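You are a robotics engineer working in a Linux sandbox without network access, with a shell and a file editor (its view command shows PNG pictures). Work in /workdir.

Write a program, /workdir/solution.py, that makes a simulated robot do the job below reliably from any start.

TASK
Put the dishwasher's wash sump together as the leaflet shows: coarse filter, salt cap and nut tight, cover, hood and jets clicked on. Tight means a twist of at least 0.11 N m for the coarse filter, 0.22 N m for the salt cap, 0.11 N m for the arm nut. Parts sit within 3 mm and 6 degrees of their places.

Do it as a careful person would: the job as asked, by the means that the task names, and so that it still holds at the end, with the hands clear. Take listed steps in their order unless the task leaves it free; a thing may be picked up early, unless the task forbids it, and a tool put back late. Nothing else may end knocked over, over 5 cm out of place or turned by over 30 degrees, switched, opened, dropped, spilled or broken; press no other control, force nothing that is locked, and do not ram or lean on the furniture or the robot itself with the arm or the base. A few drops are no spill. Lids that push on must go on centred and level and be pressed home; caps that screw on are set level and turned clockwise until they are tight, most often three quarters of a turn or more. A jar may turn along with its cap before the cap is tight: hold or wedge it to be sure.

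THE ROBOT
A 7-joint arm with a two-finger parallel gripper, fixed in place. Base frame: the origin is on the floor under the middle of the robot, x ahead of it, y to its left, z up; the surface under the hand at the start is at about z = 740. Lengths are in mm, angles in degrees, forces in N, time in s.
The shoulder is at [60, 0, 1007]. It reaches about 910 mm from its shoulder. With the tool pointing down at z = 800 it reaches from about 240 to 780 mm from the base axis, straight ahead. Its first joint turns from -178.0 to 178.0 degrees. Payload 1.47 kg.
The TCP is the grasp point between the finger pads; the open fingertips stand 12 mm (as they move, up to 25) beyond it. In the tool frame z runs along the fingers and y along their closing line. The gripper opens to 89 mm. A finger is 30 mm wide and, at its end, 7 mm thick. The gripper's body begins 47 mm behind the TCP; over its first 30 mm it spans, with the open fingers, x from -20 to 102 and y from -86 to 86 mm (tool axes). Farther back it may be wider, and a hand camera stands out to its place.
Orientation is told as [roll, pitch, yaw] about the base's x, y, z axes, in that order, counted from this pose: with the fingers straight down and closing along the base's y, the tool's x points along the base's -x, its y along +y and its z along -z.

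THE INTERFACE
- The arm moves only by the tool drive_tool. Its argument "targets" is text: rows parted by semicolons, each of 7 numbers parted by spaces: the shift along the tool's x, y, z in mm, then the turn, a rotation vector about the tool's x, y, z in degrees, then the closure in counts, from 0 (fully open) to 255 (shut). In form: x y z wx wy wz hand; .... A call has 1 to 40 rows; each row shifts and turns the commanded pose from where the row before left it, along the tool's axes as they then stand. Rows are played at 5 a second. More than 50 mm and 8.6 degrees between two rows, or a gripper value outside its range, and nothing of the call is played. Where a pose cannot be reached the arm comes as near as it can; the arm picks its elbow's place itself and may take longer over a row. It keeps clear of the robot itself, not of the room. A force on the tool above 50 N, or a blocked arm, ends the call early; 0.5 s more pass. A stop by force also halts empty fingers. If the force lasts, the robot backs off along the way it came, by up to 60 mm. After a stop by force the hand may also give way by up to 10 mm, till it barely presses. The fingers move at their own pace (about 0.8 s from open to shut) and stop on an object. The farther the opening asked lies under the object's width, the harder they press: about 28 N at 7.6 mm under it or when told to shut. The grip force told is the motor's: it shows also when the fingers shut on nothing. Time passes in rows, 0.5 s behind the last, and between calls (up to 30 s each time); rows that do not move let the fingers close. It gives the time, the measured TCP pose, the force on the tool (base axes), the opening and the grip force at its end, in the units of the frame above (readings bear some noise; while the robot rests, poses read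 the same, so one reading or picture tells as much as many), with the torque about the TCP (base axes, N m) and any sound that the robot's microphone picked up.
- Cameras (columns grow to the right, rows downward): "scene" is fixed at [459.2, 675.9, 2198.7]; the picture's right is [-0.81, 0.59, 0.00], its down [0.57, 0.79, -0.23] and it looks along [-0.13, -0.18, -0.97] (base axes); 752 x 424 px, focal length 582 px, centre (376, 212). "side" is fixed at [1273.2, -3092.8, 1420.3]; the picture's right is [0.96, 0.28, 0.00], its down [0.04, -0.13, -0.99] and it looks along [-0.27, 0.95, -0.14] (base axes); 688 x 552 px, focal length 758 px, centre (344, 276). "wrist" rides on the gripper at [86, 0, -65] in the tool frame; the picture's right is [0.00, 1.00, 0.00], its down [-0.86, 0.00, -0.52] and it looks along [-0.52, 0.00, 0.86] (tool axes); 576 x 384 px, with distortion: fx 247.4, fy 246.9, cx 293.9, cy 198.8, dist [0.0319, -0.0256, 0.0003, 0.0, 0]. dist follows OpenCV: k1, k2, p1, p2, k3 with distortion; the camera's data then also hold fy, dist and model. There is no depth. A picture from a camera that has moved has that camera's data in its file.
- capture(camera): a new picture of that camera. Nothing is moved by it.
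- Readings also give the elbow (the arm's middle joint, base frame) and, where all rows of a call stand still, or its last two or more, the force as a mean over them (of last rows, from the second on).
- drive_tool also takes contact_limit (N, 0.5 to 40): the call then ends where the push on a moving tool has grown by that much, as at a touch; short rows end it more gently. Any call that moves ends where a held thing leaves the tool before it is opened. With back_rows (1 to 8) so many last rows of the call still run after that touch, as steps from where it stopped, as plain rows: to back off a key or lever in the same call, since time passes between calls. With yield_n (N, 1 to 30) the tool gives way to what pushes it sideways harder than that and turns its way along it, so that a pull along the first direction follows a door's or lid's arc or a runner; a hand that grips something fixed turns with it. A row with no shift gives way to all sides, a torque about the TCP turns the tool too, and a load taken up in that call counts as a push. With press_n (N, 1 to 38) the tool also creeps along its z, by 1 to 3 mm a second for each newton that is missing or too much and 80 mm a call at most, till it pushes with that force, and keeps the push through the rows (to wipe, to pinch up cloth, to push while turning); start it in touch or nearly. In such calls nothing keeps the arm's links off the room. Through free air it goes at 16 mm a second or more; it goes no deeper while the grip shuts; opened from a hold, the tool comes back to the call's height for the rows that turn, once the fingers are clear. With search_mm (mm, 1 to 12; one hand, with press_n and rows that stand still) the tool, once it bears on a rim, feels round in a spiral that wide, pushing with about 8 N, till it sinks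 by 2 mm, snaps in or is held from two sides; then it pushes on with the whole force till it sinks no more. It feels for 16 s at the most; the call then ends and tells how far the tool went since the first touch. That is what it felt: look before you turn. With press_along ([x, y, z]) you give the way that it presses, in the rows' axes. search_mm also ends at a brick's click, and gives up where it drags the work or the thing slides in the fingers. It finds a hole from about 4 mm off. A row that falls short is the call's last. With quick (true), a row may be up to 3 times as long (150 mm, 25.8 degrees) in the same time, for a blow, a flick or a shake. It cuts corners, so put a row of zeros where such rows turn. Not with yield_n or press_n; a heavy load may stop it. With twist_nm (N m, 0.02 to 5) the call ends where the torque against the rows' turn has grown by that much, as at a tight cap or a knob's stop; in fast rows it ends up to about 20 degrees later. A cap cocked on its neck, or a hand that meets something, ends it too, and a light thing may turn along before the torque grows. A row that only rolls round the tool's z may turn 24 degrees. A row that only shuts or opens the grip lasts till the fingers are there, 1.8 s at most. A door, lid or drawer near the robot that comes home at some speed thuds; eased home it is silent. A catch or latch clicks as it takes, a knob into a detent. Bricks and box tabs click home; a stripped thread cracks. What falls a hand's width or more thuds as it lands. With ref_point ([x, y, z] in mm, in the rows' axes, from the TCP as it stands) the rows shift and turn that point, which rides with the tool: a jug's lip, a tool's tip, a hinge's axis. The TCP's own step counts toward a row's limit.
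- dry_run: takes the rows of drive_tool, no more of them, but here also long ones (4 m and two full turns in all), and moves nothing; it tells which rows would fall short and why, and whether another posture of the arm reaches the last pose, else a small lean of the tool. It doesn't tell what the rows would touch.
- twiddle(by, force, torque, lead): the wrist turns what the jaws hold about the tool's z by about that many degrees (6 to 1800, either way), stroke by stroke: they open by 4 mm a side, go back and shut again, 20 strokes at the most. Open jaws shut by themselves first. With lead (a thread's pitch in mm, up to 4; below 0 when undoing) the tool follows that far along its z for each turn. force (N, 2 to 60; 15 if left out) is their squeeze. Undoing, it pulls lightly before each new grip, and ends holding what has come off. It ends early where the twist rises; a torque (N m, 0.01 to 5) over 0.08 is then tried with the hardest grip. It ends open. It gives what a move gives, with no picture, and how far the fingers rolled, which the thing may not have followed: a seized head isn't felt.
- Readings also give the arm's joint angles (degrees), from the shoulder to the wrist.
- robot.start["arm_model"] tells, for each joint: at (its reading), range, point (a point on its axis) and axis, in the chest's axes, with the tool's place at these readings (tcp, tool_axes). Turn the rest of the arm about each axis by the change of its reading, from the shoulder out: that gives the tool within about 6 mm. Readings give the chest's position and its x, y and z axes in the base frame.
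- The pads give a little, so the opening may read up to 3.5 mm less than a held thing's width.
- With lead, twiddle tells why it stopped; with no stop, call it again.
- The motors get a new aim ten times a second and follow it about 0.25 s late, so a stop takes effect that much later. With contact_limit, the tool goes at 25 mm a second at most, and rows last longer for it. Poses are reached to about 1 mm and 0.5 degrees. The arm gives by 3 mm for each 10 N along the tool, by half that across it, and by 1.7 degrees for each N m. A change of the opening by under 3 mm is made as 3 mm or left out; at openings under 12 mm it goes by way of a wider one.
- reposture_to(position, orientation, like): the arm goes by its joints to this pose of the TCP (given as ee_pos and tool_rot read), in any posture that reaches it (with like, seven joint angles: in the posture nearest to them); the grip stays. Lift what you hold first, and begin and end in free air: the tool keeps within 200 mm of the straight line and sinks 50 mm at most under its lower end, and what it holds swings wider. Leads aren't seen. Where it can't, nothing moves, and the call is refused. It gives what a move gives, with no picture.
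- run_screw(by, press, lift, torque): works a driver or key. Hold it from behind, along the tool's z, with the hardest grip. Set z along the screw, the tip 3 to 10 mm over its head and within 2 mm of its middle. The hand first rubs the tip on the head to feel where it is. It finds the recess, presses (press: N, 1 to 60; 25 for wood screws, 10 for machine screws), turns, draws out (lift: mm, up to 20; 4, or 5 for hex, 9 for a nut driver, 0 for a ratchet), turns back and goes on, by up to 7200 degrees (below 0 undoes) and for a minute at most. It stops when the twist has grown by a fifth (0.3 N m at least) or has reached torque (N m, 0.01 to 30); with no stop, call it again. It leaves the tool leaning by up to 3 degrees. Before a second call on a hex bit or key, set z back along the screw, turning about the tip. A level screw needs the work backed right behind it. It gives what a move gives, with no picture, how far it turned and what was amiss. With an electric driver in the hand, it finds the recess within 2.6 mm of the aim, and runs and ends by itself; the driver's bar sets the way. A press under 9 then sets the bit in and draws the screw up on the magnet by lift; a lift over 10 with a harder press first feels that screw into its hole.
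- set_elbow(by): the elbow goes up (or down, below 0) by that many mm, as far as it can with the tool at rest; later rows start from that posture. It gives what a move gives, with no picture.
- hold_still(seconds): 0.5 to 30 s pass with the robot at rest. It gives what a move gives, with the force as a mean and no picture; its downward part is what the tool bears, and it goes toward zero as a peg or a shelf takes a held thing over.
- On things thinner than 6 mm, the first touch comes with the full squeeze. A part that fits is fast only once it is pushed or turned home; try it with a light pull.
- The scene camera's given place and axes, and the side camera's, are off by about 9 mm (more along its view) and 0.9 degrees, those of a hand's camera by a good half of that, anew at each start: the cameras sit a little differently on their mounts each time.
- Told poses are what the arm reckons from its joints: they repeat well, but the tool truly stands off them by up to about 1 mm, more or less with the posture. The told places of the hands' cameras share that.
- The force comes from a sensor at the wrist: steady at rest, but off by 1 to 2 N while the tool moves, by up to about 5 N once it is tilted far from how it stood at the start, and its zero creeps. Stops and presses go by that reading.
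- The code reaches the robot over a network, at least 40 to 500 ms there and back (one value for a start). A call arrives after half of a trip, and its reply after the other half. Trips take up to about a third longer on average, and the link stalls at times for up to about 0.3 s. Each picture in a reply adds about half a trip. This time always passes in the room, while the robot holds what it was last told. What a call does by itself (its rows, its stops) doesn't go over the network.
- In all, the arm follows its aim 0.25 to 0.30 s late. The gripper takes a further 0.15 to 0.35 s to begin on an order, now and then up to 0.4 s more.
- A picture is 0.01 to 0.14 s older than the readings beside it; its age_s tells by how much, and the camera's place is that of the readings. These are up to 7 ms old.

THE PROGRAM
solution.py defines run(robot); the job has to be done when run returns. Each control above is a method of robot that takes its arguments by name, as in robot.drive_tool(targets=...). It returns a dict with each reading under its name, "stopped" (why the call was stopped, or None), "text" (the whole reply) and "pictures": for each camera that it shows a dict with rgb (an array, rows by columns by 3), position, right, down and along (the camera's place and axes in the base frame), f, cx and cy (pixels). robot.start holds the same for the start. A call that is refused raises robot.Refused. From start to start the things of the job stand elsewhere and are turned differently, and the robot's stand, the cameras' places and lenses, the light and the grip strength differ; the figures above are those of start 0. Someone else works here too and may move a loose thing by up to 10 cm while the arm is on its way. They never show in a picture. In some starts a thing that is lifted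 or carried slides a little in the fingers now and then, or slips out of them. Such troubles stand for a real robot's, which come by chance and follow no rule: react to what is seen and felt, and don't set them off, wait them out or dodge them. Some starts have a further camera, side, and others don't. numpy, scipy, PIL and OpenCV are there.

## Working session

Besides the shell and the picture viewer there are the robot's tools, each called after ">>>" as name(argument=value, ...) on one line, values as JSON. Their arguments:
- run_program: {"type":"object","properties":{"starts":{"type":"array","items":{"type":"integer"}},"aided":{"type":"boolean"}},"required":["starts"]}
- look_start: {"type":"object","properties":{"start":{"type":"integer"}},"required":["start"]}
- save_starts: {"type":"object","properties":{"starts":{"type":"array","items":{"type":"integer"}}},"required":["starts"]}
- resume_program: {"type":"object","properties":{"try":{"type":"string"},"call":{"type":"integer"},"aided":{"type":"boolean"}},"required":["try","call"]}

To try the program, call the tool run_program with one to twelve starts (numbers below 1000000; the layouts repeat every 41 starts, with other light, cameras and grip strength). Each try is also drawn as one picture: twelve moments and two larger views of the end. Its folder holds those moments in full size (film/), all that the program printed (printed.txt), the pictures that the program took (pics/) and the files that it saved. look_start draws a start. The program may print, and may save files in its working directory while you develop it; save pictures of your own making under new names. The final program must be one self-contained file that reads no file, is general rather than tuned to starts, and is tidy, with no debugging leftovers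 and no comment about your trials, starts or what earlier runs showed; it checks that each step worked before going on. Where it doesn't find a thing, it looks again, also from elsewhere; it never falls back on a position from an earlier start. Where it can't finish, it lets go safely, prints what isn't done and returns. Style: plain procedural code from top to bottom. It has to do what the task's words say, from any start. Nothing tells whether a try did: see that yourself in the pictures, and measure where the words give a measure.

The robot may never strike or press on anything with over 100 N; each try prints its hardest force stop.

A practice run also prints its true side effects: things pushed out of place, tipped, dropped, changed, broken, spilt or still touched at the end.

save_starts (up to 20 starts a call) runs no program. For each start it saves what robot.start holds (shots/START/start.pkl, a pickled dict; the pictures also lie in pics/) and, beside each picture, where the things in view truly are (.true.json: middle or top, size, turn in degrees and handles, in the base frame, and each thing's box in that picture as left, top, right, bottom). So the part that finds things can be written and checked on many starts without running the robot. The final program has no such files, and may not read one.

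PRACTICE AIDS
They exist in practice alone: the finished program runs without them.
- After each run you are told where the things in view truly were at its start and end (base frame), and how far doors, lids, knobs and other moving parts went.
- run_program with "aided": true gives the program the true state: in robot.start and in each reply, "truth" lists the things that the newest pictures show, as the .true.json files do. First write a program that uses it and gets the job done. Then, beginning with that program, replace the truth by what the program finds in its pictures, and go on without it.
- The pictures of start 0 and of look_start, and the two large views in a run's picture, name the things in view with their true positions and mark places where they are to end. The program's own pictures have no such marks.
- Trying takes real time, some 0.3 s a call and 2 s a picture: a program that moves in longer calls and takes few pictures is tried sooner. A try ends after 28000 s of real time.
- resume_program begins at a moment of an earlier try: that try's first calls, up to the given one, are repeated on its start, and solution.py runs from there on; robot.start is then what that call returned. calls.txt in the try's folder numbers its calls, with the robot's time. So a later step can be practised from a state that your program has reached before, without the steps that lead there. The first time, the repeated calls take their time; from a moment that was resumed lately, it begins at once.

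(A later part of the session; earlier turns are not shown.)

>>> run_program(starts=[170,171,172,173,174,175,176,177,178,179])

```text
start 170: the program ran to its end; ended at 1280 s after 756 calls; force stops 0; side effects: none; picture: runs/063_start170/film.png
truly, at the start (base frame, mm): fine filter middle [251.0, 764.0, 763.0], turned -24.0 degrees; filter plate middle [147.0, 511.0, 749.0], turned -42.0 degrees; pump impeller middle [59.0, 562.0, 757.0], turned -52.0 degrees; pump seal middle [639.0, 368.0, 751.0], turned -43.0 degrees; check valve middle [526.0, 453.0, 756.0], turned 122.0 degrees; salt seal middle [581.0, 306.0, 751.0], turned -43.0 degrees; bearing ring middle [530.0, 251.0, 751.0], turned -43.0 degrees; spray arm middle [312.0, 374.0, 752.0], turned -43.0 degrees; coarse filter middle [329.0, 657.0, 764.0], turned 111.0 degrees; pump cover middle [208.0, 631.0, 753.0], turned 18.0 degrees; valve hood middle [560.0, 208.0, 754.0], turned 23.0 degrees; salt cap middle [451.0, 564.0, 750.0], turned -112.0 degrees; arm nut middle [400.0, 197.0, 749.0], turned 124.0 degrees; spray jet middle [472.0, 278.0, 748.0], turned 176.0 degrees; spray jet middle [685.0, 327.0, 748.0], turned 171.0 degrees; spray jet middle [679.0, 423.0, 748.0], turned 71.0 degrees
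truly, at the end (base frame, mm): fine filter middle [345.0, 507.0, 775.0], turned 71.0 degrees; filter plate middle [346.0, 508.0, 788.0], turned -63.0 degrees; pump impeller middle [372.0, 419.0, 769.0], turned -86.0 degrees; salt seal middle [464.0, 442.0, 768.0], turned -36.0 degrees; spray arm middle [420.0, 480.0, 840.0], turned -44.0 degrees; coarse filter middle [346.0, 507.0, 786.0], turned 37.0 degrees; pump cover middle [372.0, 419.0, 779.0], turned -29.0 degrees; valve hood middle [409.0, 375.0, 775.0], turned 55.0 degrees; salt cap middle [465.0, 442.0, 780.0], turned -153.0 degrees; arm nut middle [420.0, 481.0, 856.0], turned 11.0 degrees; spray jet middle [512.0, 391.0, 852.0], turned 168.0 degrees; spray jet middle [369.0, 531.0, 852.0], turned 10.0 degrees; spray jet middle [329.0, 570.0, 852.0], turned 145.0 degrees; ring rest middle [586.0, 309.0, 744.0], turned -43.0 degrees; prong tip middle [542.0, 92.0, 749.0], turned -45.0 degrees
Trying again: the coarse filter slipped out of the fingers.
The coarse filter is tight: 0.18 N m after 356 degrees.
The salt cap is tight: 0.38 N m after 728 degrees.
The arm nut is tight: 0.19 N m after 2158 degrees.
The sump is put together.

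start 171: the program ran to its end; ended at 989 s after 610 calls; force stops 0; side effects: none; picture: runs/063_start171/film.png
truly, at the start (base frame, mm): fine filter middle [290.0, 622.0, 763.0], turned 17.0 degrees; filter plate middle [97.0, 475.0, 749.0], turned 62.0 degrees; pump seal middle [639.0, 292.0, 751.0], turned -45.0 degrees; check valve middle [694.0, 256.0, 756.0], turned 163.0 degrees; salt seal middle [578.0, 232.0, 751.0], turned -45.0 degrees; bearing ring middle [525.0, 179.0, 751.0], turned -45.0 degrees; spray arm middle [268.0, 301.0, 752.0], turned -43.0 degrees; coarse filter middle [358.0, 570.0, 764.0], turned 49.0 degrees; pump cover middle [236.0, 532.0, 753.0], turned -137.0 degrees; valve hood middle [709.0, 332.0, 754.0], turned 108.0 degrees; salt cap middle [544.0, 311.0, 750.0], turned 91.0 degrees; arm nut middle [562.0, 143.0, 749.0], turned 12.0 degrees; spray jet middle [463.0, 161.0, 748.0], turned 46.0 degrees; spray jet middle [457.0, 265.0, 748.0], turned 132.0 degrees; spray jet middle [424.0, 143.0, 748.0], turned -151.0 degrees; prong tip middle [542.0, 21.0, 749.0], turned -45.0 degrees
truly, at the end (base frame, mm): fine filter middle [346.0, 436.0, 775.0], turned 107.0 degrees; filter plate middle [346.0, 436.0, 788.0], turned 36.0 degrees; spray arm middle [420.0, 410.0, 840.0], turned -45.0 degrees; coarse filter middle [346.0, 436.0, 786.0], turned 56.0 degrees; pump cover middle [372.0, 348.0, 779.0], turned -179.0 degrees; valve hood middle [409.0, 305.0, 775.0], turned 146.0 degrees; salt cap middle [465.0, 371.0, 780.0], turned 113.0 degrees; arm nut middle [420.0, 410.0, 856.0], turned 87.0 degrees; spray jet middle [369.0, 461.0, 852.0], turned -161.0 degrees; spray jet middle [511.0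, 320.0, 852.0], turned 23.0 degrees; spray jet middle [329.0, 500.0, 852.0], turned -117.0 degrees; sump leaflet middle [564.0, 569.0, 873.0], turned -46.0 degrees; ring rest middle [580.0, 234.0, 744.0], turned -45.0 degrees
The coarse filter is tight: 0.19 N m after 355 degrees.
The salt cap is tight: 0.41 N m after 728 degrees.
The arm nut is tight: 0.19 N m after 2153 degrees.
The sump is put together.

start 172: the program ran to its end; ended at 1119 s after 641 calls; force stops 0; side effects: none; picture: runs/063_start172/film.png
truly, at the start (base frame, mm): fine filter middle [421.0, 445.0, 763.0], turned -81.0 degrees; filter plate middle [72.0, 507.0, 749.0], turned -37.0 degrees; pump impeller middle [327.0, 589.0, 757.0], turned -126.0 degrees; pump seal middle [586.0, 292.0, 751.0], turned -55.0 degrees; check valve middle [147.0, 296.0, 756.0], turned 140.0 degrees; salt seal middle [517.0, 243.0, 751.0], turned -55.0 degrees; bearing ring middle [455.0, 200.0, 751.0], turned -55.0 degrees; spray arm middle [215.0, 314.0, 752.0], turned -42.0 degrees; coarse filter middle [218.0, 613.0, 764.0], turned 10.0 degrees; pump cover middle [112.0, 605.0, 753.0], turned -138.0 degrees; valve hood middle [390.0, 126.0, 754.0], turned 168.0 degrees; salt cap middle [679.0, 344.0, 750.0], turned 15.0 degrees; arm nut middle [385.0, 205.0, 749.0], turned 90.0 degrees; spray jet middle [320.0, 133.0, 748.0], turned -173.0 degrees; spray jet middle [574.0, 217.0, 748.0], turned 131.0 degrees; spray jet middle [457.0, 269.0, 748.0], turned 37.0 degrees
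truly, at the end (base frame, mm): fine filter middle [275.0, 437.0, 775.0], turned 44.0 degrees; filter plate middle [276.0, 436.0, 788.0], turned 53.0 degrees; spray arm middle [350.0, 410.0, 840.0], turned -45.0 degrees; coarse filter middle [275.0, 436.0, 786.0], turned 3.0 degrees; pump cover middle [301.0, 348.0, 779.0], turned 166.0 degrees; valve hood middle [339.0, 305.0, 775.0], turned -139.0 degrees; salt cap middle [394.0, 371.0, 780.0], turned 50.0 degrees; arm nut middle [349.0, 410.0, 856.0], turned 160.0 degrees; spray jet middle [259.0, 500.0, 852.0], turned -135.0 degrees; spray jet middle [298.0, 461.0, 852.0], turned -28.0 degrees; spray jet middle [441.0, 320.0, 852.0], turned 63.0 degrees; ring rest middle [522.0, 246.0, 744.0], turned -55.0 degrees; sump leaflet middle [535.0, 619.0, 873.0], turned -38.0 degrees
Trying again: the filter plate is not where it was.
The coarse filter is tight: 0.19 N m after 357 degrees.
The salt cap is tight: 0.35 N m after 726 degrees.
The arm nut is tight: 0.18 N m after 2152 degrees.
The sump is put together.

start 173: the program ran to its end; ended at 997 s after 614 calls; force stops 0; side effects: none; picture: runs/063_start173/film.png
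truly, at the start (base frame, mm): fine filter middle [153.0, 734.0, 763.0], turned 26.0 degrees; filter plate middle [133.0, 572.0, 749.0], turned -22.0 degrees; pump impeller middle [214.0, 689.0, 757.0], turned -121.0 degrees; pump seal middle [568.0, 344.0, 751.0], turned -51.0 degrees; check valve middle [425.0, 317.0, 756.0], turned 165.0 degrees; salt seal middle [502.0, 290.0, 751.0], turned -51.0 degrees; bearing ring middle [444.0, 243.0, 751.0], turned -51.0 degrees; spray arm middle [257.0, 339.0, 752.0], turned -50.0 degrees; coarse filter middle [279.0, 639.0, 764.0], turned 99.0 degrees; pump cover middle [46.0, 647.0, 753.0], turned 122.0 degrees; valve hood middle [678.0, 444.0, 754.0], turned 38.0 degrees; salt cap middle [494.0, 444.0, 750.0], turned -133.0 degrees; arm nut middle [394.0, 194.0, 749.0], turned -38.0 degrees; spray jet middle [228.0, 279.0, 748.0], turned -158.0 degrees; spray jet middle [381.0, 328.0, 748.0], turned -178.0 degrees
truly, at the end (base frame, mm): fine filter middle [274.0, 507.0, 775.0], turned 113.0 degrees; filter plate middle [275.0, 507.0, 788.0], turned -36.0 degrees; spray arm middle [349.0, 481.0, 840.0], turned -44.0 degrees; coarse filter middle [275.0, 507.0, 786.0], turned 109.0 degrees; pump cover middle [301.0, 419.0, 779.0], turned 71.0 degrees; valve hood middle [339.0, 375.0, 775.0], turned 78.0 degrees; salt cap middle [394.0, 442.0, 780.0], turned -115.0 degrees; arm nut middle [349.0, 481.0, 856.0], turned 34.0 degrees; spray jet middle [441.0, 391.0, 852.0], turned -135.0 degrees; spray jet middle [258.0, 570.0, 852.0], turned -152.0 degrees; spray jet middle [298.0, 531.0, 852.0], turned 1.0 degrees; ring rest middle [506.0, 293.0, 744.0], turned -51.0 degrees; prong tip middle [506.0, 127.0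, 749.0], turned -45.0 degrees; sump leaflet middle [528.0, 685.0, 873.0], turned -52.0 degrees; prong tip middle [471.0, 92.0, 749.0], turned -45.0 degrees
The coarse filter is tight: 0.19 N m after 353 degrees.
The salt cap is tight: 0.37 N m after 726 degrees.
The arm nut is tight: 0.18 N m after 2151 degrees.
The sump is put together.

start 174: the program ran to its end; ended at 1142 s after 632 calls; force stops 0; side effects: none; picture: runs/063_start174/film.png
truly, at the start (base frame, mm): fine filter middle [311.0, 670.0, 763.0], turned 37.0 degrees; filter plate middle [128.0, 529.0, 749.0], turned -46.0 degrees; pump seal middle [575.0, 359.0, 751.0], turned -31.0 degrees; check valve middle [547.0, 445.0, 756.0], turned 147.0 degrees; salt seal middle [530.0, 286.0, 751.0], turned -31.0 degrees; bearing ring middle [491.0, 222.0, 751.0], turned -31.0 degrees; spray arm middle [297.0, 383.0, 752.0], turned -50.0 degrees; coarse filter middle [227.0, 630.0, 764.0], turned -167.0 degrees; pump cover middle [169.0, 694.0, 753.0], turned -57.0 degrees; valve hood middle [777.0, 423.0, 754.0], turned 66.0 degrees; salt cap middle [610.0, 256.0, 750.0], turned -134.0 degrees; arm nut middle [555.0, 183.0, 749.0], turned -88.0 degrees; spray jet middle [471.0, 142.0, 748.0], turned 38.0 degrees; spray jet middle [428.0, 201.0, 748.0], turned -103.0 degrees; spray jet middle [384.0, 224.0, 748.0], turned -78.0 degrees; prong tip middle [542.0, 92.0, 749.0], turned -45.0 degrees
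truly, at the end (base frame, mm): fine filter middle [345.0, 507.0, 775.0], turned 133.0 degrees; filter plate middle [346.0, 507.0, 788.0], turned -68.0 degrees; pump seal middle [372.0, 418.0, 764.0], turned -160.0 degrees; salt seal middle [464.0, 442.0, 768.0], turned -37.0 degrees; spray arm middle [420.0, 481.0, 840.0], turned -46.0 degrees; coarse filter middle [346.0, 507.0, 786.0], turned -173.0 degrees; pump cover middle [372.0, 419.0, 779.0], turned -88.0 degrees; valve hood middle [409.0, 375.0, 775.0], turned -54.0 degrees; salt cap middle [465.0, 442.0, 780.0], turned 114.0 degrees; arm nut middle [420.0, 481.0, 856.0], turned -32.0 degrees; spray jet middle [370.0, 532.0, 852.0], turned -117.0 degrees; spray jet middle [509.0, 389.0, 852.0], turned -108.0 degrees; spray jet middle [331.0, 572.0, 852.0], turned -48.0 degrees; ring rest middle [533.0, 291.0, 744.0], turned -34.0 degrees
The coarse filter is tight: 0.22 N m after 356 degrees.
The salt cap is tight: 0.43 N m after 731 degrees.
The arm nut is tight: 0.19 N m after 2157 degrees.
The sump is put together.

start 175: the program ran to its end; ended at 1135 s after 641 calls; force stops 0; side effects: none; picture: runs/063_start175/film.png
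truly, at the start (base frame, mm): fine filter middle [247.0, 706.0, 763.0], turned 79.0 degrees; filter plate middle [27.0, 524.0, 749.0], turned 85.0 degrees; pump impeller middle [126.0, 383.0, 757.0], turned -146.0 degrees; pump seal middle [649.0, 417.0, 751.0], turned -58.0 degrees; check valve middle [505.0, 257.0, 756.0], turned 49.0 degrees; salt seal middle [577.0, 373.0, 751.0], turned -58.0 degrees; bearing ring middle [513.0, 333.0, 751.0], turned -58.0 degrees; spray arm middle [230.0, 374.0, 752.0], turned -40.0 degrees; coarse filter middle [208.0, 630.0, 764.0], turned 129.0 degrees; pump cover middle [122.0, 650.0, 753.0], turned -49.0 degrees; valve hood middle [325.0, 664.0, 754.0], turned -86.0 degrees; salt cap middle [396.0, 206.0, 750.0], turned -41.0 degrees; arm nut middle [574.0, 262.0, 749.0], turned -6.0 degrees; spray jet middle [465.0, 179.0, 748.0], turned -158.0 degrees; spray jet middle [443.0, 297.0, 748.0], turned 58.0 degrees; spray jet middle [391.0, 528.0, 748.0], turned -57.0 degrees
truly, at the end (base frame, mm): fine filter middle [275.0, 507.0, 775.0], turned 171.0 degrees; filter plate middle [275.0, 508.0, 788.0], turned 66.0 degrees; pump impeller middle [301.0, 418.0, 769.0], turned 179.0 degrees; spray arm middle [349.0, 481.0, 840.0], turned -45.0 degrees; coarse filter middle [275.0, 507.0, 786.0], turned 123.0 degrees; pump cover middle [301.0, 419.0, 779.0], turned -93.0 degrees; valve hood middle [339.0, 375.0, 775.0], turned -79.0 degrees; salt cap middle [394.0, 442.0, 780.0], turned -9.0 degrees; arm nut middle [349.0, 481.0, 856.0], turned 48.0 degrees; spray jet middle [299.0, 532.0, 852.0], turned 44.0 degrees; spray jet middle [440.0, 390.0, 852.0], turned 25.0 degrees; spray jet middle [259.0, 571.0, 852.0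], turned 18.0 degrees; ring rest middle [580.0, 374.0, 744.0], turned -58.0 degrees; prong tip middle [506.0, 127.0, 749.0], turned -45.0 degrees; prong tip middle [471.0, 92.0, 749.0], turned -45.0 degrees
The coarse filter is tight: 0.20 N m after 355 degrees.
The salt cap is tight: 0.37 N m after 729 degrees.
The arm nut is tight: 0.18 N m after 2156 degrees.
The sump is put together.

start 176: the program ran to its end; ended at 1003 s after 628 calls; force stops 0; side effects: none; picture: runs/063_start176/film.png
truly, at the start (base frame, mm): fine filter middle [209.0, 592.0, 763.0], turned 48.0 degrees; filter plate middle [129.0, 520.0, 749.0], turned -53.0 degrees; pump impeller middle [123.0, 650.0, 757.0], turned -168.0 degrees; pump seal middle [618.0, 330.0, 751.0], turned -63.0 degrees; check valve middle [470.0, 323.0, 756.0], turned 40.0 degrees; salt seal middle [542.0, 291.0, 751.0], turned -63.0 degrees; bearing ring middle [475.0, 257.0, 751.0], turned -63.0 degrees; spray arm middle [248.0, 324.0, 752.0], turned -38.0 degrees; coarse filter middle [344.0, 603.0, 764.0], turned 80.0 degrees; pump cover middle [270.0, 667.0, 753.0], turned 73.0 degrees; valve hood middle [457.0, 184.0, 754.0], turned 129.0 degrees; salt cap middle [546.0, 434.0, 750.0], turned -120.0 degrees; arm nut middle [470.0, 94.0, 749.0], turned 71.0 degrees; spray jet middle [409.0, 143.0, 748.0], turned 101.0 degrees; spray jet middle [626.0, 229.0, 748.0], turned 84.0 degrees; spray jet middle [665.0, 387.0, 748.0], turned -128.0 degrees
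truly, at the end (base frame, mm): fine filter middle [310.0, 472.0, 775.0], turned 142.0 degrees; filter plate middle [310.0, 472.0, 788.0], turned -76.0 degrees; pump impeller middle [337.0, 383.0, 769.0], turned 162.0 degrees; spray arm middle [385.0, 445.0, 840.0], turned -44.0 degrees; coarse filter middle [310.0, 472.0, 786.0], turned 85.0 degrees; pump cover middle [337.0, 383.0, 779.0], turned 31.0 degrees; valve hood middle [374.0, 340.0, 775.0], turned 170.0 degrees; salt cap middle [429.0, 407.0, 780.0], turned -97.0 degrees; arm nut middle [385.0, 445.0, 856.0], turned 148.0 degrees; spray jet middle [334.0, 495.0, 852.0], turned -56.0 degrees; spray jet middle [477.0, 356.0, 852.0], turned 88.0 degrees; spray jet middle [293.0, 535.0, 852.0], turned -84.0 degrees; ring rest middle [548.0, 294.0, 744.0], turned -63.0 degrees; sump leaflet middle [557.0, 651.0, 873.0], turned -46.0 degrees
The coarse filter is tight: 0.19 N m after 354 degrees.
The salt cap is tight: 0.37 N m after 730 degrees.
The arm nut is tight: 0.22 N m after 2161 degrees.
The sump is put together.

start 177: the program ran to its end; ended at 1386 s after 680 calls; force stops 0; side effects: none; picture: runs/063_start177/film.png
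truly, at the start (base frame, mm): fine filter middle [307.0, 568.0, 763.0], turned -105.0 degrees; filter plate middle [69.0, 533.0, 749.0], turned -30.0 degrees; pump impeller middle [406.0, 275.0, 757.0], turned -139.0 degrees; pump seal middle [558.0, 268.0, 751.0], turned -41.0 degrees; check valve middle [571.0, 369.0, 756.0], turned -132.0 degrees; salt seal middle [502.0, 204.0, 751.0], turned -41.0 degrees; bearing ring middle [452.0, 148.0, 751.0], turned -41.0 degrees; spray arm middle [218.0, 296.0, 752.0], turned -45.0 degrees; coarse filter middle [306.0, 744.0, 764.0], turned -43.0 degrees; pump cover middle [166.0, 636.0, 753.0], turned 52.0 degrees; valve hood middle [618.0, 230.0, 754.0], turned -145.0 degrees; salt cap middle [477.0, 311.0, 750.0], turned -48.0 degrees; arm nut middle [361.0, 169.0, 749.0], turned -8.0 degrees; spray jet middle [375.0, 90.0, 748.0], turned -54.0 degrees; spray jet middle [419.0, 206.0, 748.0], turned -162.0 degrees; plate hoop middle [585.0, 62.0, 798.0], turned 45.0 degrees
truly, at the end (base frame, mm): fine filter middle [275.0, 437.0, 775.0], turned -2.0 degrees; filter plate middle [275.0, 437.0, 788.0], turned -60.0 degrees; pump impeller middle [301.0, 348.0, 769.0], turned -142.0 degrees; pump seal middle [301.0, 348.0, 764.0], turned 1.0 degrees; spray arm middle [349.0, 410.0, 840.0], turned -44.0 degrees; coarse filter middle [275.0, 436.0, 786.0], turned 55.0 degrees; pump cover middle [301.0, 348.0, 779.0], turned 2.0 degrees; valve hood middle [339.0, 305.0, 775.0], turned 37.0 degrees; salt cap middle [394.0, 371.0, 780.0], turned -23.0 degrees; arm nut middle [349.0, 410.0, 856.0], turned 47.0 degrees; spray jet middle [441.0, 321.0, 852.0], turned 157.0 degrees; spray jet middle [298.0, 460.0,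 852.0], turned -103.0 degrees; spray jet middle [257.0, 499.0, 852.0], turned 163.0 degrees; ring rest middle [506.0, 209.0, 744.0], turned -41.0 degrees; sump leaflet middle [559.0, 585.0, 873.0], turned -51.0 degrees
The coarse filter is tight: 0.19 N m after 355 degrees.
The salt cap is tight: 0.36 N m after 731 degrees.
The arm nut is tight: 0.19 N m after 2169 degrees.
Trying again: the fingers missed the spray jet.
The sump is put together.

start 178: the program ran to its end; ended at 971 s after 603 calls; force stops 0; side effects: none; picture: runs/063_start178/film.png
truly, at the start (base frame, mm): fine filter middle [549.0, 290.0, 763.0], turned 94.0 degrees; filter plate middle [353.0, 270.0, 749.0], turned 89.0 degrees; pump impeller middle [581.0, 0.0, 757.0], turned -76.0 degrees; pump seal middle [537.0, -235.0, 751.0], turned -98.0 degrees; salt seal middle [452.0, -224.0, 751.0], turned -98.0 degrees; bearing ring middle [378.0, -214.0, 751.0], turned -98.0 degrees; spray arm middle [324.0, -4.0, 752.0], turned 86.0 degrees; coarse filter middle [496.0, 181.0, 764.0], turned -75.0 degrees; pump cover middle [646.0, 302.0, 753.0], turned -24.0 degrees; valve hood middle [395.0, -152.0, 754.0], turned -39.0 degrees; salt cap middle [582.0, -93.0, 750.0], turned 178.0 degrees; arm nut middle [517.0, -312.0, 749.0], turned 17.0 degrees; spray jet middle [609.0, -311.0, 748.0], turned 17.0 degrees; spray jet middle [391.0, -304.0, 748.0], turned -126.0 degrees; sump leaflet middle [744.0, -1.0, 873.0], turned -93.0 degrees; ring rest middle [457.0, -224.0, 744.0], turned -98.0 degrees
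truly, at the end (base frame, mm): filter plate middle [453.0, 65.0, 788.0], turned 49.0 degrees; pump seal middle [409.0, -16.0, 764.0], turned -93.0 degrees; spray arm middle [487.0, -7.0, 840.0], turned -90.0 degrees; coarse filter middle [453.0, 64.0, 786.0], turned -82.0 degrees; pump cover middle [409.0, -17.0, 779.0], turned -47.0 degrees; valve hood middle [405.0, -74.0, 775.0], turned -4.0 degrees; salt cap middle [491.0, -66.0, 780.0], turned -142.0 degrees; arm nut middle [487.0, -7.0, 856.0], turned 77.0 degrees; spray jet middle [487.0, 65.0, 852.0], turned -143.0 degrees; spray jet middle [487.0, -135.0, 852.0], turned -117.0 degrees; spray jet middle [487.0, 121.0, 852.0], turned 50.0 degrees; sump leaflet middle [744.0, -1.0, 873.0], turned -93.0 degrees; ring rest middle [458.0, -225.0, 744.0], turned -98.0 degrees
The coarse filter is tight: 0.19 N m after 355 degrees.
The salt cap is tight: 0.40 N m after 725 degrees.
The arm nut is tight: 0.20 N m after 2153 degrees.
The sump is put together.

start 179: the program ran to its end; ended at 994 s after 619 calls; force stops 0; side effects: none; picture: runs/063_start179/film.png
truly, at the start (base frame, mm): fine filter middle [152.0, 628.0, 763.0], turned -130.0 degrees; filter plate middle [110.0, 475.0, 749.0], turned 110.0 degrees; pump seal middle [664.0, 313.0, 751.0], turned -27.0 degrees; check valve middle [542.0, 434.0, 756.0], turned 141.0 degrees; salt seal middle [625.0, 238.0, 751.0], turned -27.0 degrees; bearing ring middle [590.0, 171.0, 751.0], turned -27.0 degrees; spray arm middle [264.0, 298.0, 752.0], turned -45.0 degrees; coarse filter middle [315.0, 560.0, 764.0], turned -177.0 degrees; pump cover middle [216.0, 540.0, 753.0], turned 127.0 degrees; valve hood middle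 [476.0, 473.0, 754.0], turned 65.0 degrees; salt cap middle [574.0, 355.0, 750.0], turned -48.0 degrees; arm nut middle [421.0, 152.0, 749.0], turned -52.0 degrees; spray jet middle [521.0, 116.0, 748.0], turned -162.0 degrees; spray jet middle [459.0, 252.0, 748.0], turned 40.0 degrees; spray jet middle [524.0, 53.0, 748.0], turned -66.0 degrees; prong tip middle [542.0, 21.0, 749.0], turned -45.0 degrees
truly, at the end (base frame, mm): fine filter middle [345.0, 437.0, 775.0], turned 68.0 degrees; filter plate middle [346.0, 437.0, 788.0], turned 86.0 degrees; pump seal middle [372.0, 348.0, 764.0], turned -70.0 degrees; check valve middle [410.0, 305.0, 768.0], turned -66.0 degrees; spray arm middle [420.0, 410.0, 840.0], turned -44.0 degrees; coarse filter middle [346.0, 436.0, 786.0], turned -171.0 degrees; pump cover middle [372.0, 348.0, 779.0], turned 82.0 degrees; valve hood middle [409.0, 305.0, 775.0], turned -7.0 degrees; salt cap middle [465.0, 371.0, 780.0], turned -86.0 degrees; arm nut middle [420.0, 410.0, 856.0], turned 15.0 degrees; spray jet middle [369.0, 460.0, 852.0], turned 42.0 degrees; spray jet middle [512.0, 321.0, 852.0], turned 32.0 degrees; spray jet middle [329.0, 499.0, 852.0], turned -66.0 degrees; ring rest middle [625.0, 244.0, 744.0], turned -27.0 degrees; sump leaflet middle [579.0, 643.0, 873.0], turned -30.0 degrees
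The coarse filter is tight: 0.20 N m after 355 degrees.
The salt cap is tight: 0.36 N m after 788 degrees.
The arm nut is tight: 0.18 N m after 2155 degrees.
The sump is put together.
```

```bash
cd /workdir; cat y19.py; ls runs/063_start170 runs/063_start170/film; sed -n 1,60p solution.py
```

```text
import sys, cv2, glob, json, numpy as np
ims=[]
for s in sys.argv[2:]:
    f=cv2.imread(f'runs/{sys.argv[1]}_start{s}/film.png'); im=cv2.resize(f[600:1000,660:1260],(480,320),interpolation=cv2.INTER_AREA)
    cv2.putText(im,s,(5,25),0,0.9,(0,0,255),2); ims.append(im)
while len(ims)%4: ims.append(ims[0]*0)
cv2.imwrite('m.png',np.vstack([np.hstack(ims[i:i+4]) for i in range(0,len(ims),4)]))
runs/063_start170:
calls.txt
film
film.png
pics
printed.txt
solution.py

runs/063_start170/film:
00_0s.png
01_53s.png
02_94s.png
03_153s.png
04_213s.png
05_308s.png
06_429s.png
07_592s.png
08_809s.png
09_945s.png
10_1108s.png
11_1280s.png
"""Assembles the dishwasher's wash sump in the order of its leaflet.

Lengths are in mm, angles in degrees, forces in N.  A tool pose is a position, a heading (the
compass direction of the hand camera's side) and a lean (of the fingers toward that side).
The sump's frame has u toward the leaflet, v along the sump to the left and z up from the table.
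A thing's pose is its foot (the middle of its underside) and its axes.
"""
from functools import lru_cache
from itertools import product
from types import SimpleNamespace

import cv2
import numpy as np
from scipy.optimize import least_squares
from scipy.spatial import cKDTree
from scipy.spatial.transform import Rotation

UP = np.array([0.0, 0.0, 1.0])
SHOULDER = np.array([60.0, 0.0, 1007.0])
TABLE_Z = 740.0
FULL_OPENING = 88.7
LOOK_LEAN = 31.0        # at which the hand camera looks straight down
MAX_SWING = 158.0       # heading against the arm's own bearing that the last joint allows
NEAR_MAST = 95.0        # from this turn of the first joint on, the arm comes near the robot's mast

# Bosses of the sump: u, v, height of the rim, inner radius of the rim.
BOSSES = {
    "bowl": (0.0, 54.9, 43.3, 45.8),
    "pump": (-44.1, -26.3, 33.3, 18.3),
    "valve": (-48.2, -83.4, 31.3, 9.5),
    "salt": (37.8, -75.4, 43.3, 16.8),
    "tower": (33.8, -16.8, 84.1, 13.1),
}

# What the hand keeps clear of: the bosses, as radius, height and bore, and blocks in the sump's frame,
# as the ranges of u and v, the height, and the spacing of the points that stand for them.
COLUMNS = (("bowl", 50, 43, 46), ("bowl", 46, 43, 46), ("bowl", 27, 24, 0), ("pump", 27, 22, 0), ("pump", 22, 33, 0),
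           ("valve", 14, 31, 0), ("salt", 26, 26, 0), ("salt", 22, 43, 0),
           ("tower", 13.5, 84, 0), ("tower", 7, 105, 0), ("tower", 4.5, 118, 0))
BLOCKS = (
    (-75.5, 75.5, -110.5, 110.5, 12, 7), (33, 57, -132, 132, 8, 10),        # the sump's base and its clamps
    (-700, 300, 390, 391, 560, 25), (470, 471, -500, 390, 400, 30),         # the walls
    (-66, 142, -490, -372, 30, 14), (-54, 94, -478, -384, 80, 14),          # the neighbouring kit
    (-54, 94, -465, -395, 113, 14), (-190, -105, -450, -366, 20, 14), (205, 405, -548, -488, 265, 20),
)
LEAFLET_UNSEEN = (140, 20, 0)       # till it has been seen, the hand keeps clear of it as if it stood this near

# Half of each part's section, as (radius, height) corners.
PROFILES = {
    "fine filter": ((20.6, 0), (23.8, 0), (23.8, 45.6), (20.8, 45.6)),
    "filter plate": ((24.7, 0), (27, 0), (27, 4.4), (49.3, 4.4), (49.6, 7.3), (27.5, 7), (27.3, 18.9), (24.7, 18.6)),
    "coarse filter": ((16.5, 0), (19, 0), (19.8, 36), (26.8, 36), (26.5, 47.6), (17, 47.6)),
    "check valve": ((0, 0), (8.7, 0), (9, 15.8), (6, 21), (5.6, 31.9), (0, 31.9)),
    "impeller": ((2, 0), (17.1, 0), (17.1, 1.6), (7, 2), (7, 34), (0, 34)),
    "pump seal": ((22.7, 0), (26.6, 0), (26.6, 3.6), (22.6, 3.6)),
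    "valve hood": ((13.3, 0), (16.3, 0), (16.4, 26.1), (14.3, 29), (0, 29), (0, 26), (13.3, 26)),
    "pump cover": ((22, 0), (25.9, 0), (26.1, 22.1), (23.4, 26), (0, 26), (0, 23), (22, 23)),
    "salt seal": ((21.9, 0), (25.6, 0), (25.6, 3.6), (21.8, 3.6)),
    "salt cap": ((22, 0), (25.9, 0), (25.9, 18.2), (24.5, 20), (0, 20), (0, 17), (22, 17)),
    "bearing ring": ((7.6, 0), (14.7, 0), (14.8, 3.6), (7.3, 3.6)),
```

View /workdir/runs/063_start170/film.png

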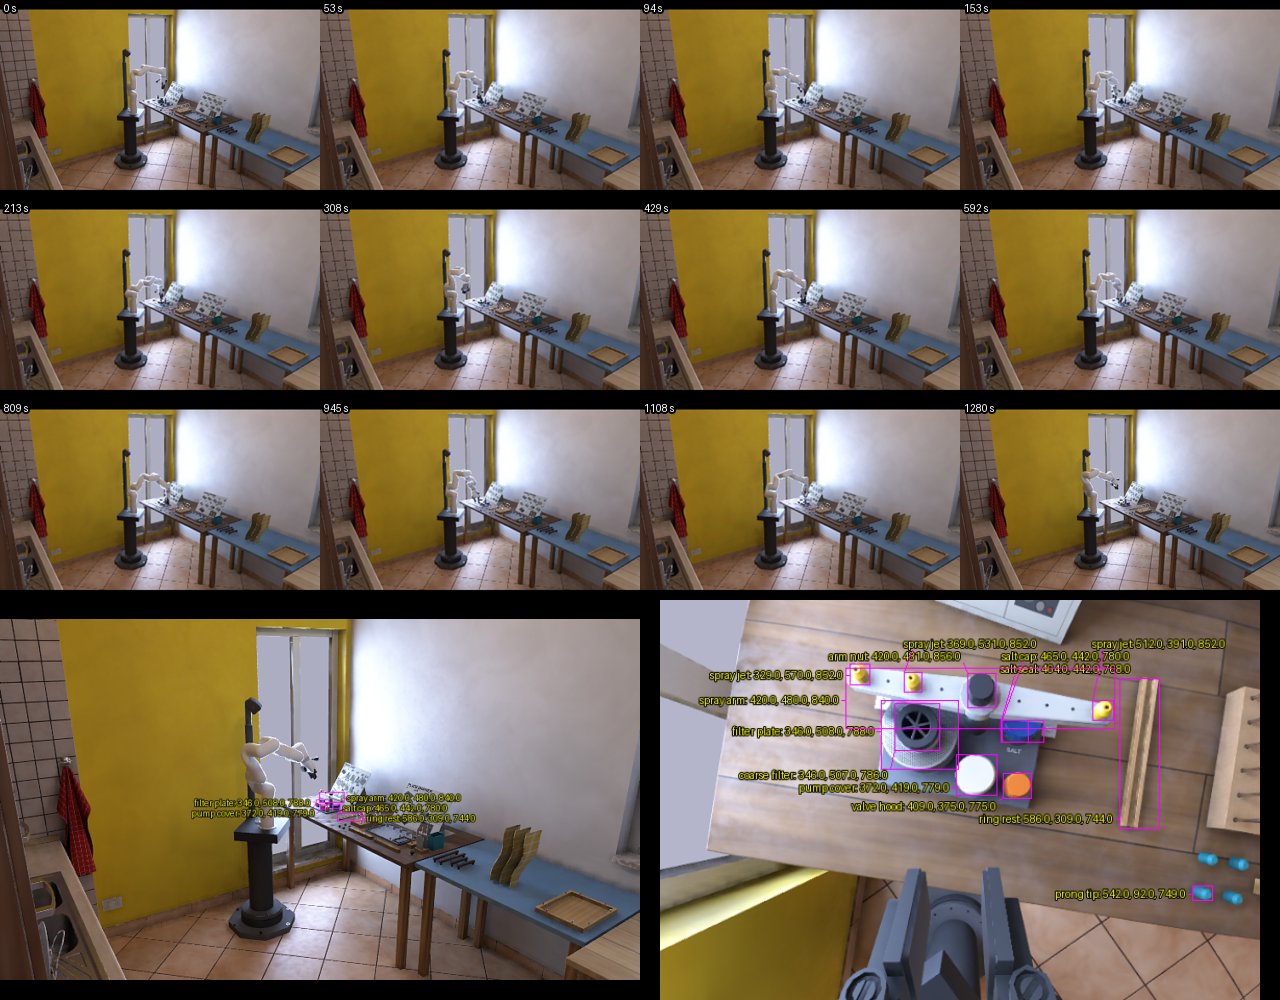

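```bash
cd /workdir; python y19.py 063 170 171 172 173 174 175 176 177 178 179; grep -ci click runs/063_start17*/calls.txt; grep -i -c thud runs/063_start17*/calls.txt; head -5 runs/063_start170/calls.txt | cut -c1-250
```

```text
runs/063_start170/calls.txt:0
runs/063_start171/calls.txt:0
runs/063_start172/calls.txt:0
runs/063_start173/calls.txt:0
runs/063_start174/calls.txt:0
runs/063_start175/calls.txt:0
runs/063_start176/calls.txt:0
runs/063_start177/calls.txt:0
runs/063_start178/calls.txt:0
runs/063_start179/calls.txt:0
runs/063_start170/calls.txt:0
runs/063_start171/calls.txt:0
runs/063_start172/calls.txt:0
runs/063_start173/calls.txt:0
runs/063_start174/calls.txt:0
runs/063_start175/calls.txt:0
runs/063_start176/calls.txt:0
runs/063_start177/calls.txt:0
runs/063_start178/calls.txt:0
runs/063_start179/calls.txt:0
1 3.5 s reposture_to
2 5.1 s drive_tool
3 5.2 s capture
4 11.3 s drive_tool
5 11.4 s capture
```

View /workdir/m.png

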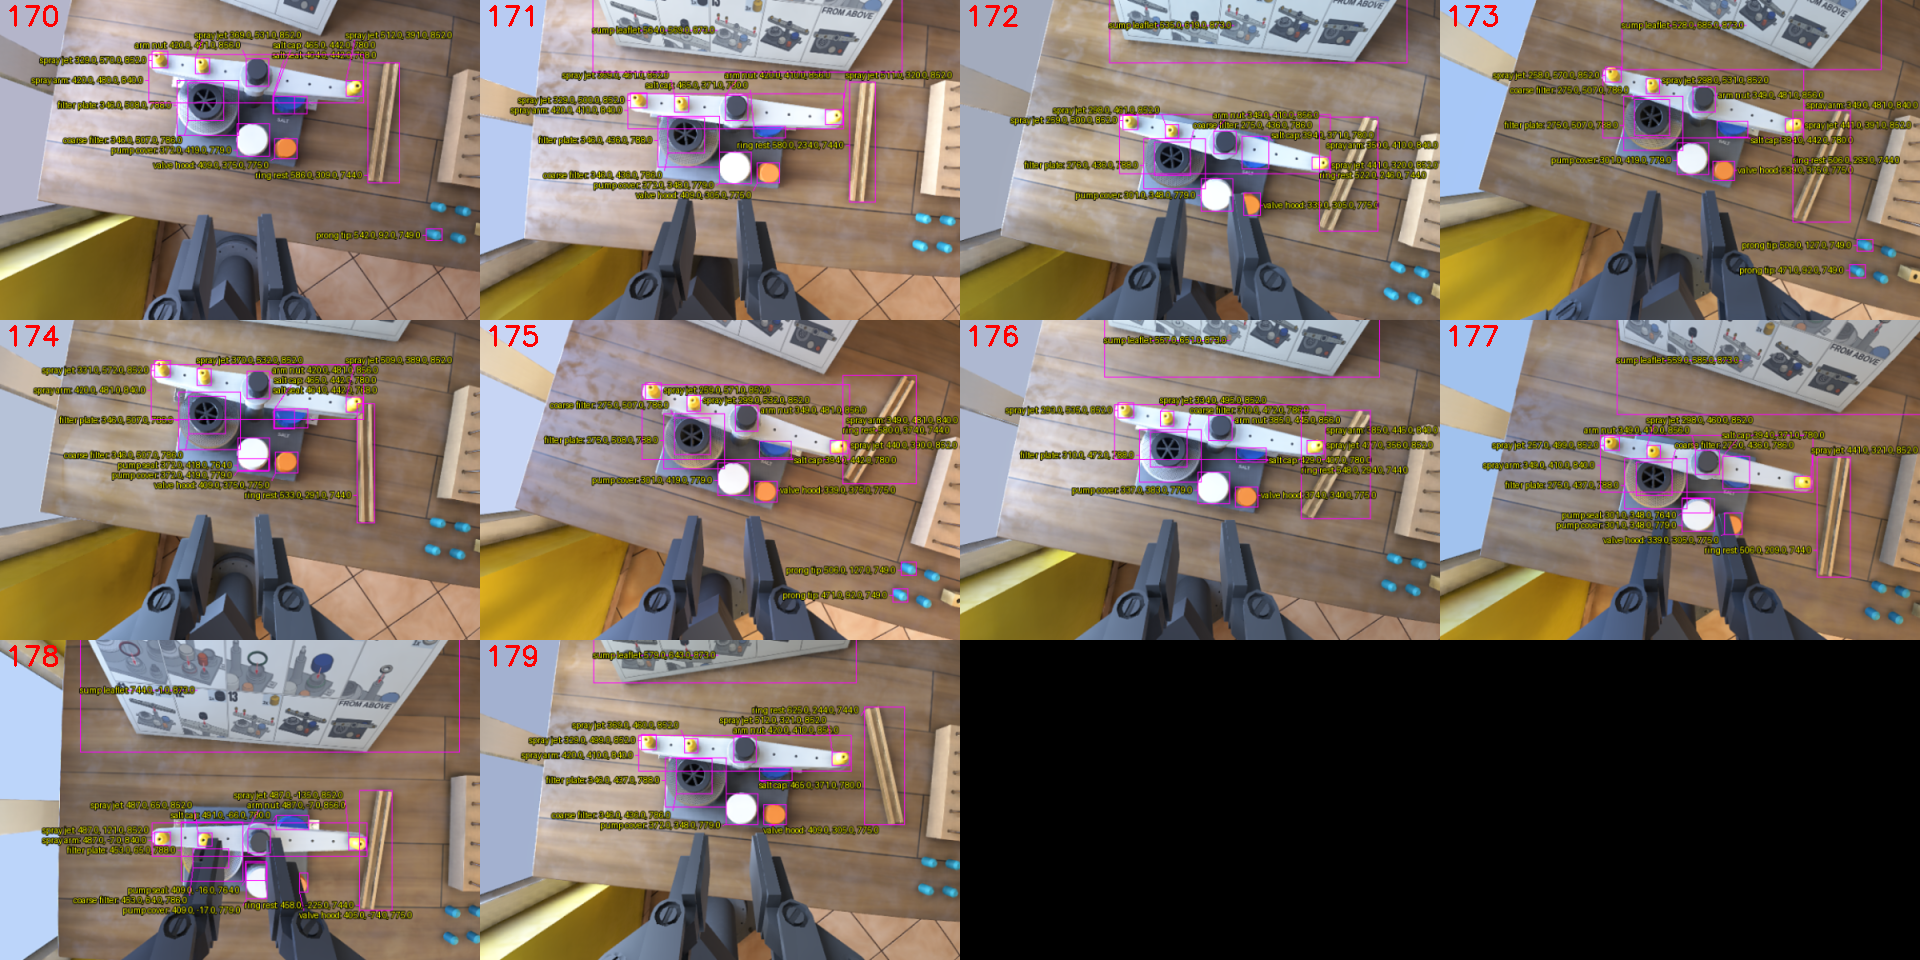

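```bash
cd /workdir; cmp solution.py runs/063_start179/solution.py && echo "same as tested"; grep -nE "open\(|imwrite|imread|pickle|np\.(load|save)|truth|DEBUG|TODO" solution.py; grep -niE "#.*(trial|start [0-9]|earlier run|tried)" solution.py; grep -n "print(" solution.py; grep -h "Trying again" runs/062_start*/printed.txt runs/063_start*/printed.txt
```

```text
same as tested
792:def footprint(thing):
805:    a, b = footprint(one), footprint(other)
1782:                    print("The %s is tight: %.2f N m after %d degrees." % (kind, twist() - base, total + turn))
2064:            print("Trying again: %s." % mishap)
2093:        print("The sump is put together.")
2097:        print("Stopped: %s. Not fitted: %s." % (failure, left or "nothing"))
Trying again: the fine filter slipped out of the fingers.
Trying again: the salt seal slipped out of the fingers.
Trying again: the fingers missed the salt seal.
Trying again: the fingers missed the salt seal.
Trying again: the coarse filter slipped out of the fingers.
Trying again: the filter plate is not where it was.
Trying again: the fingers missed the spray jet.
```

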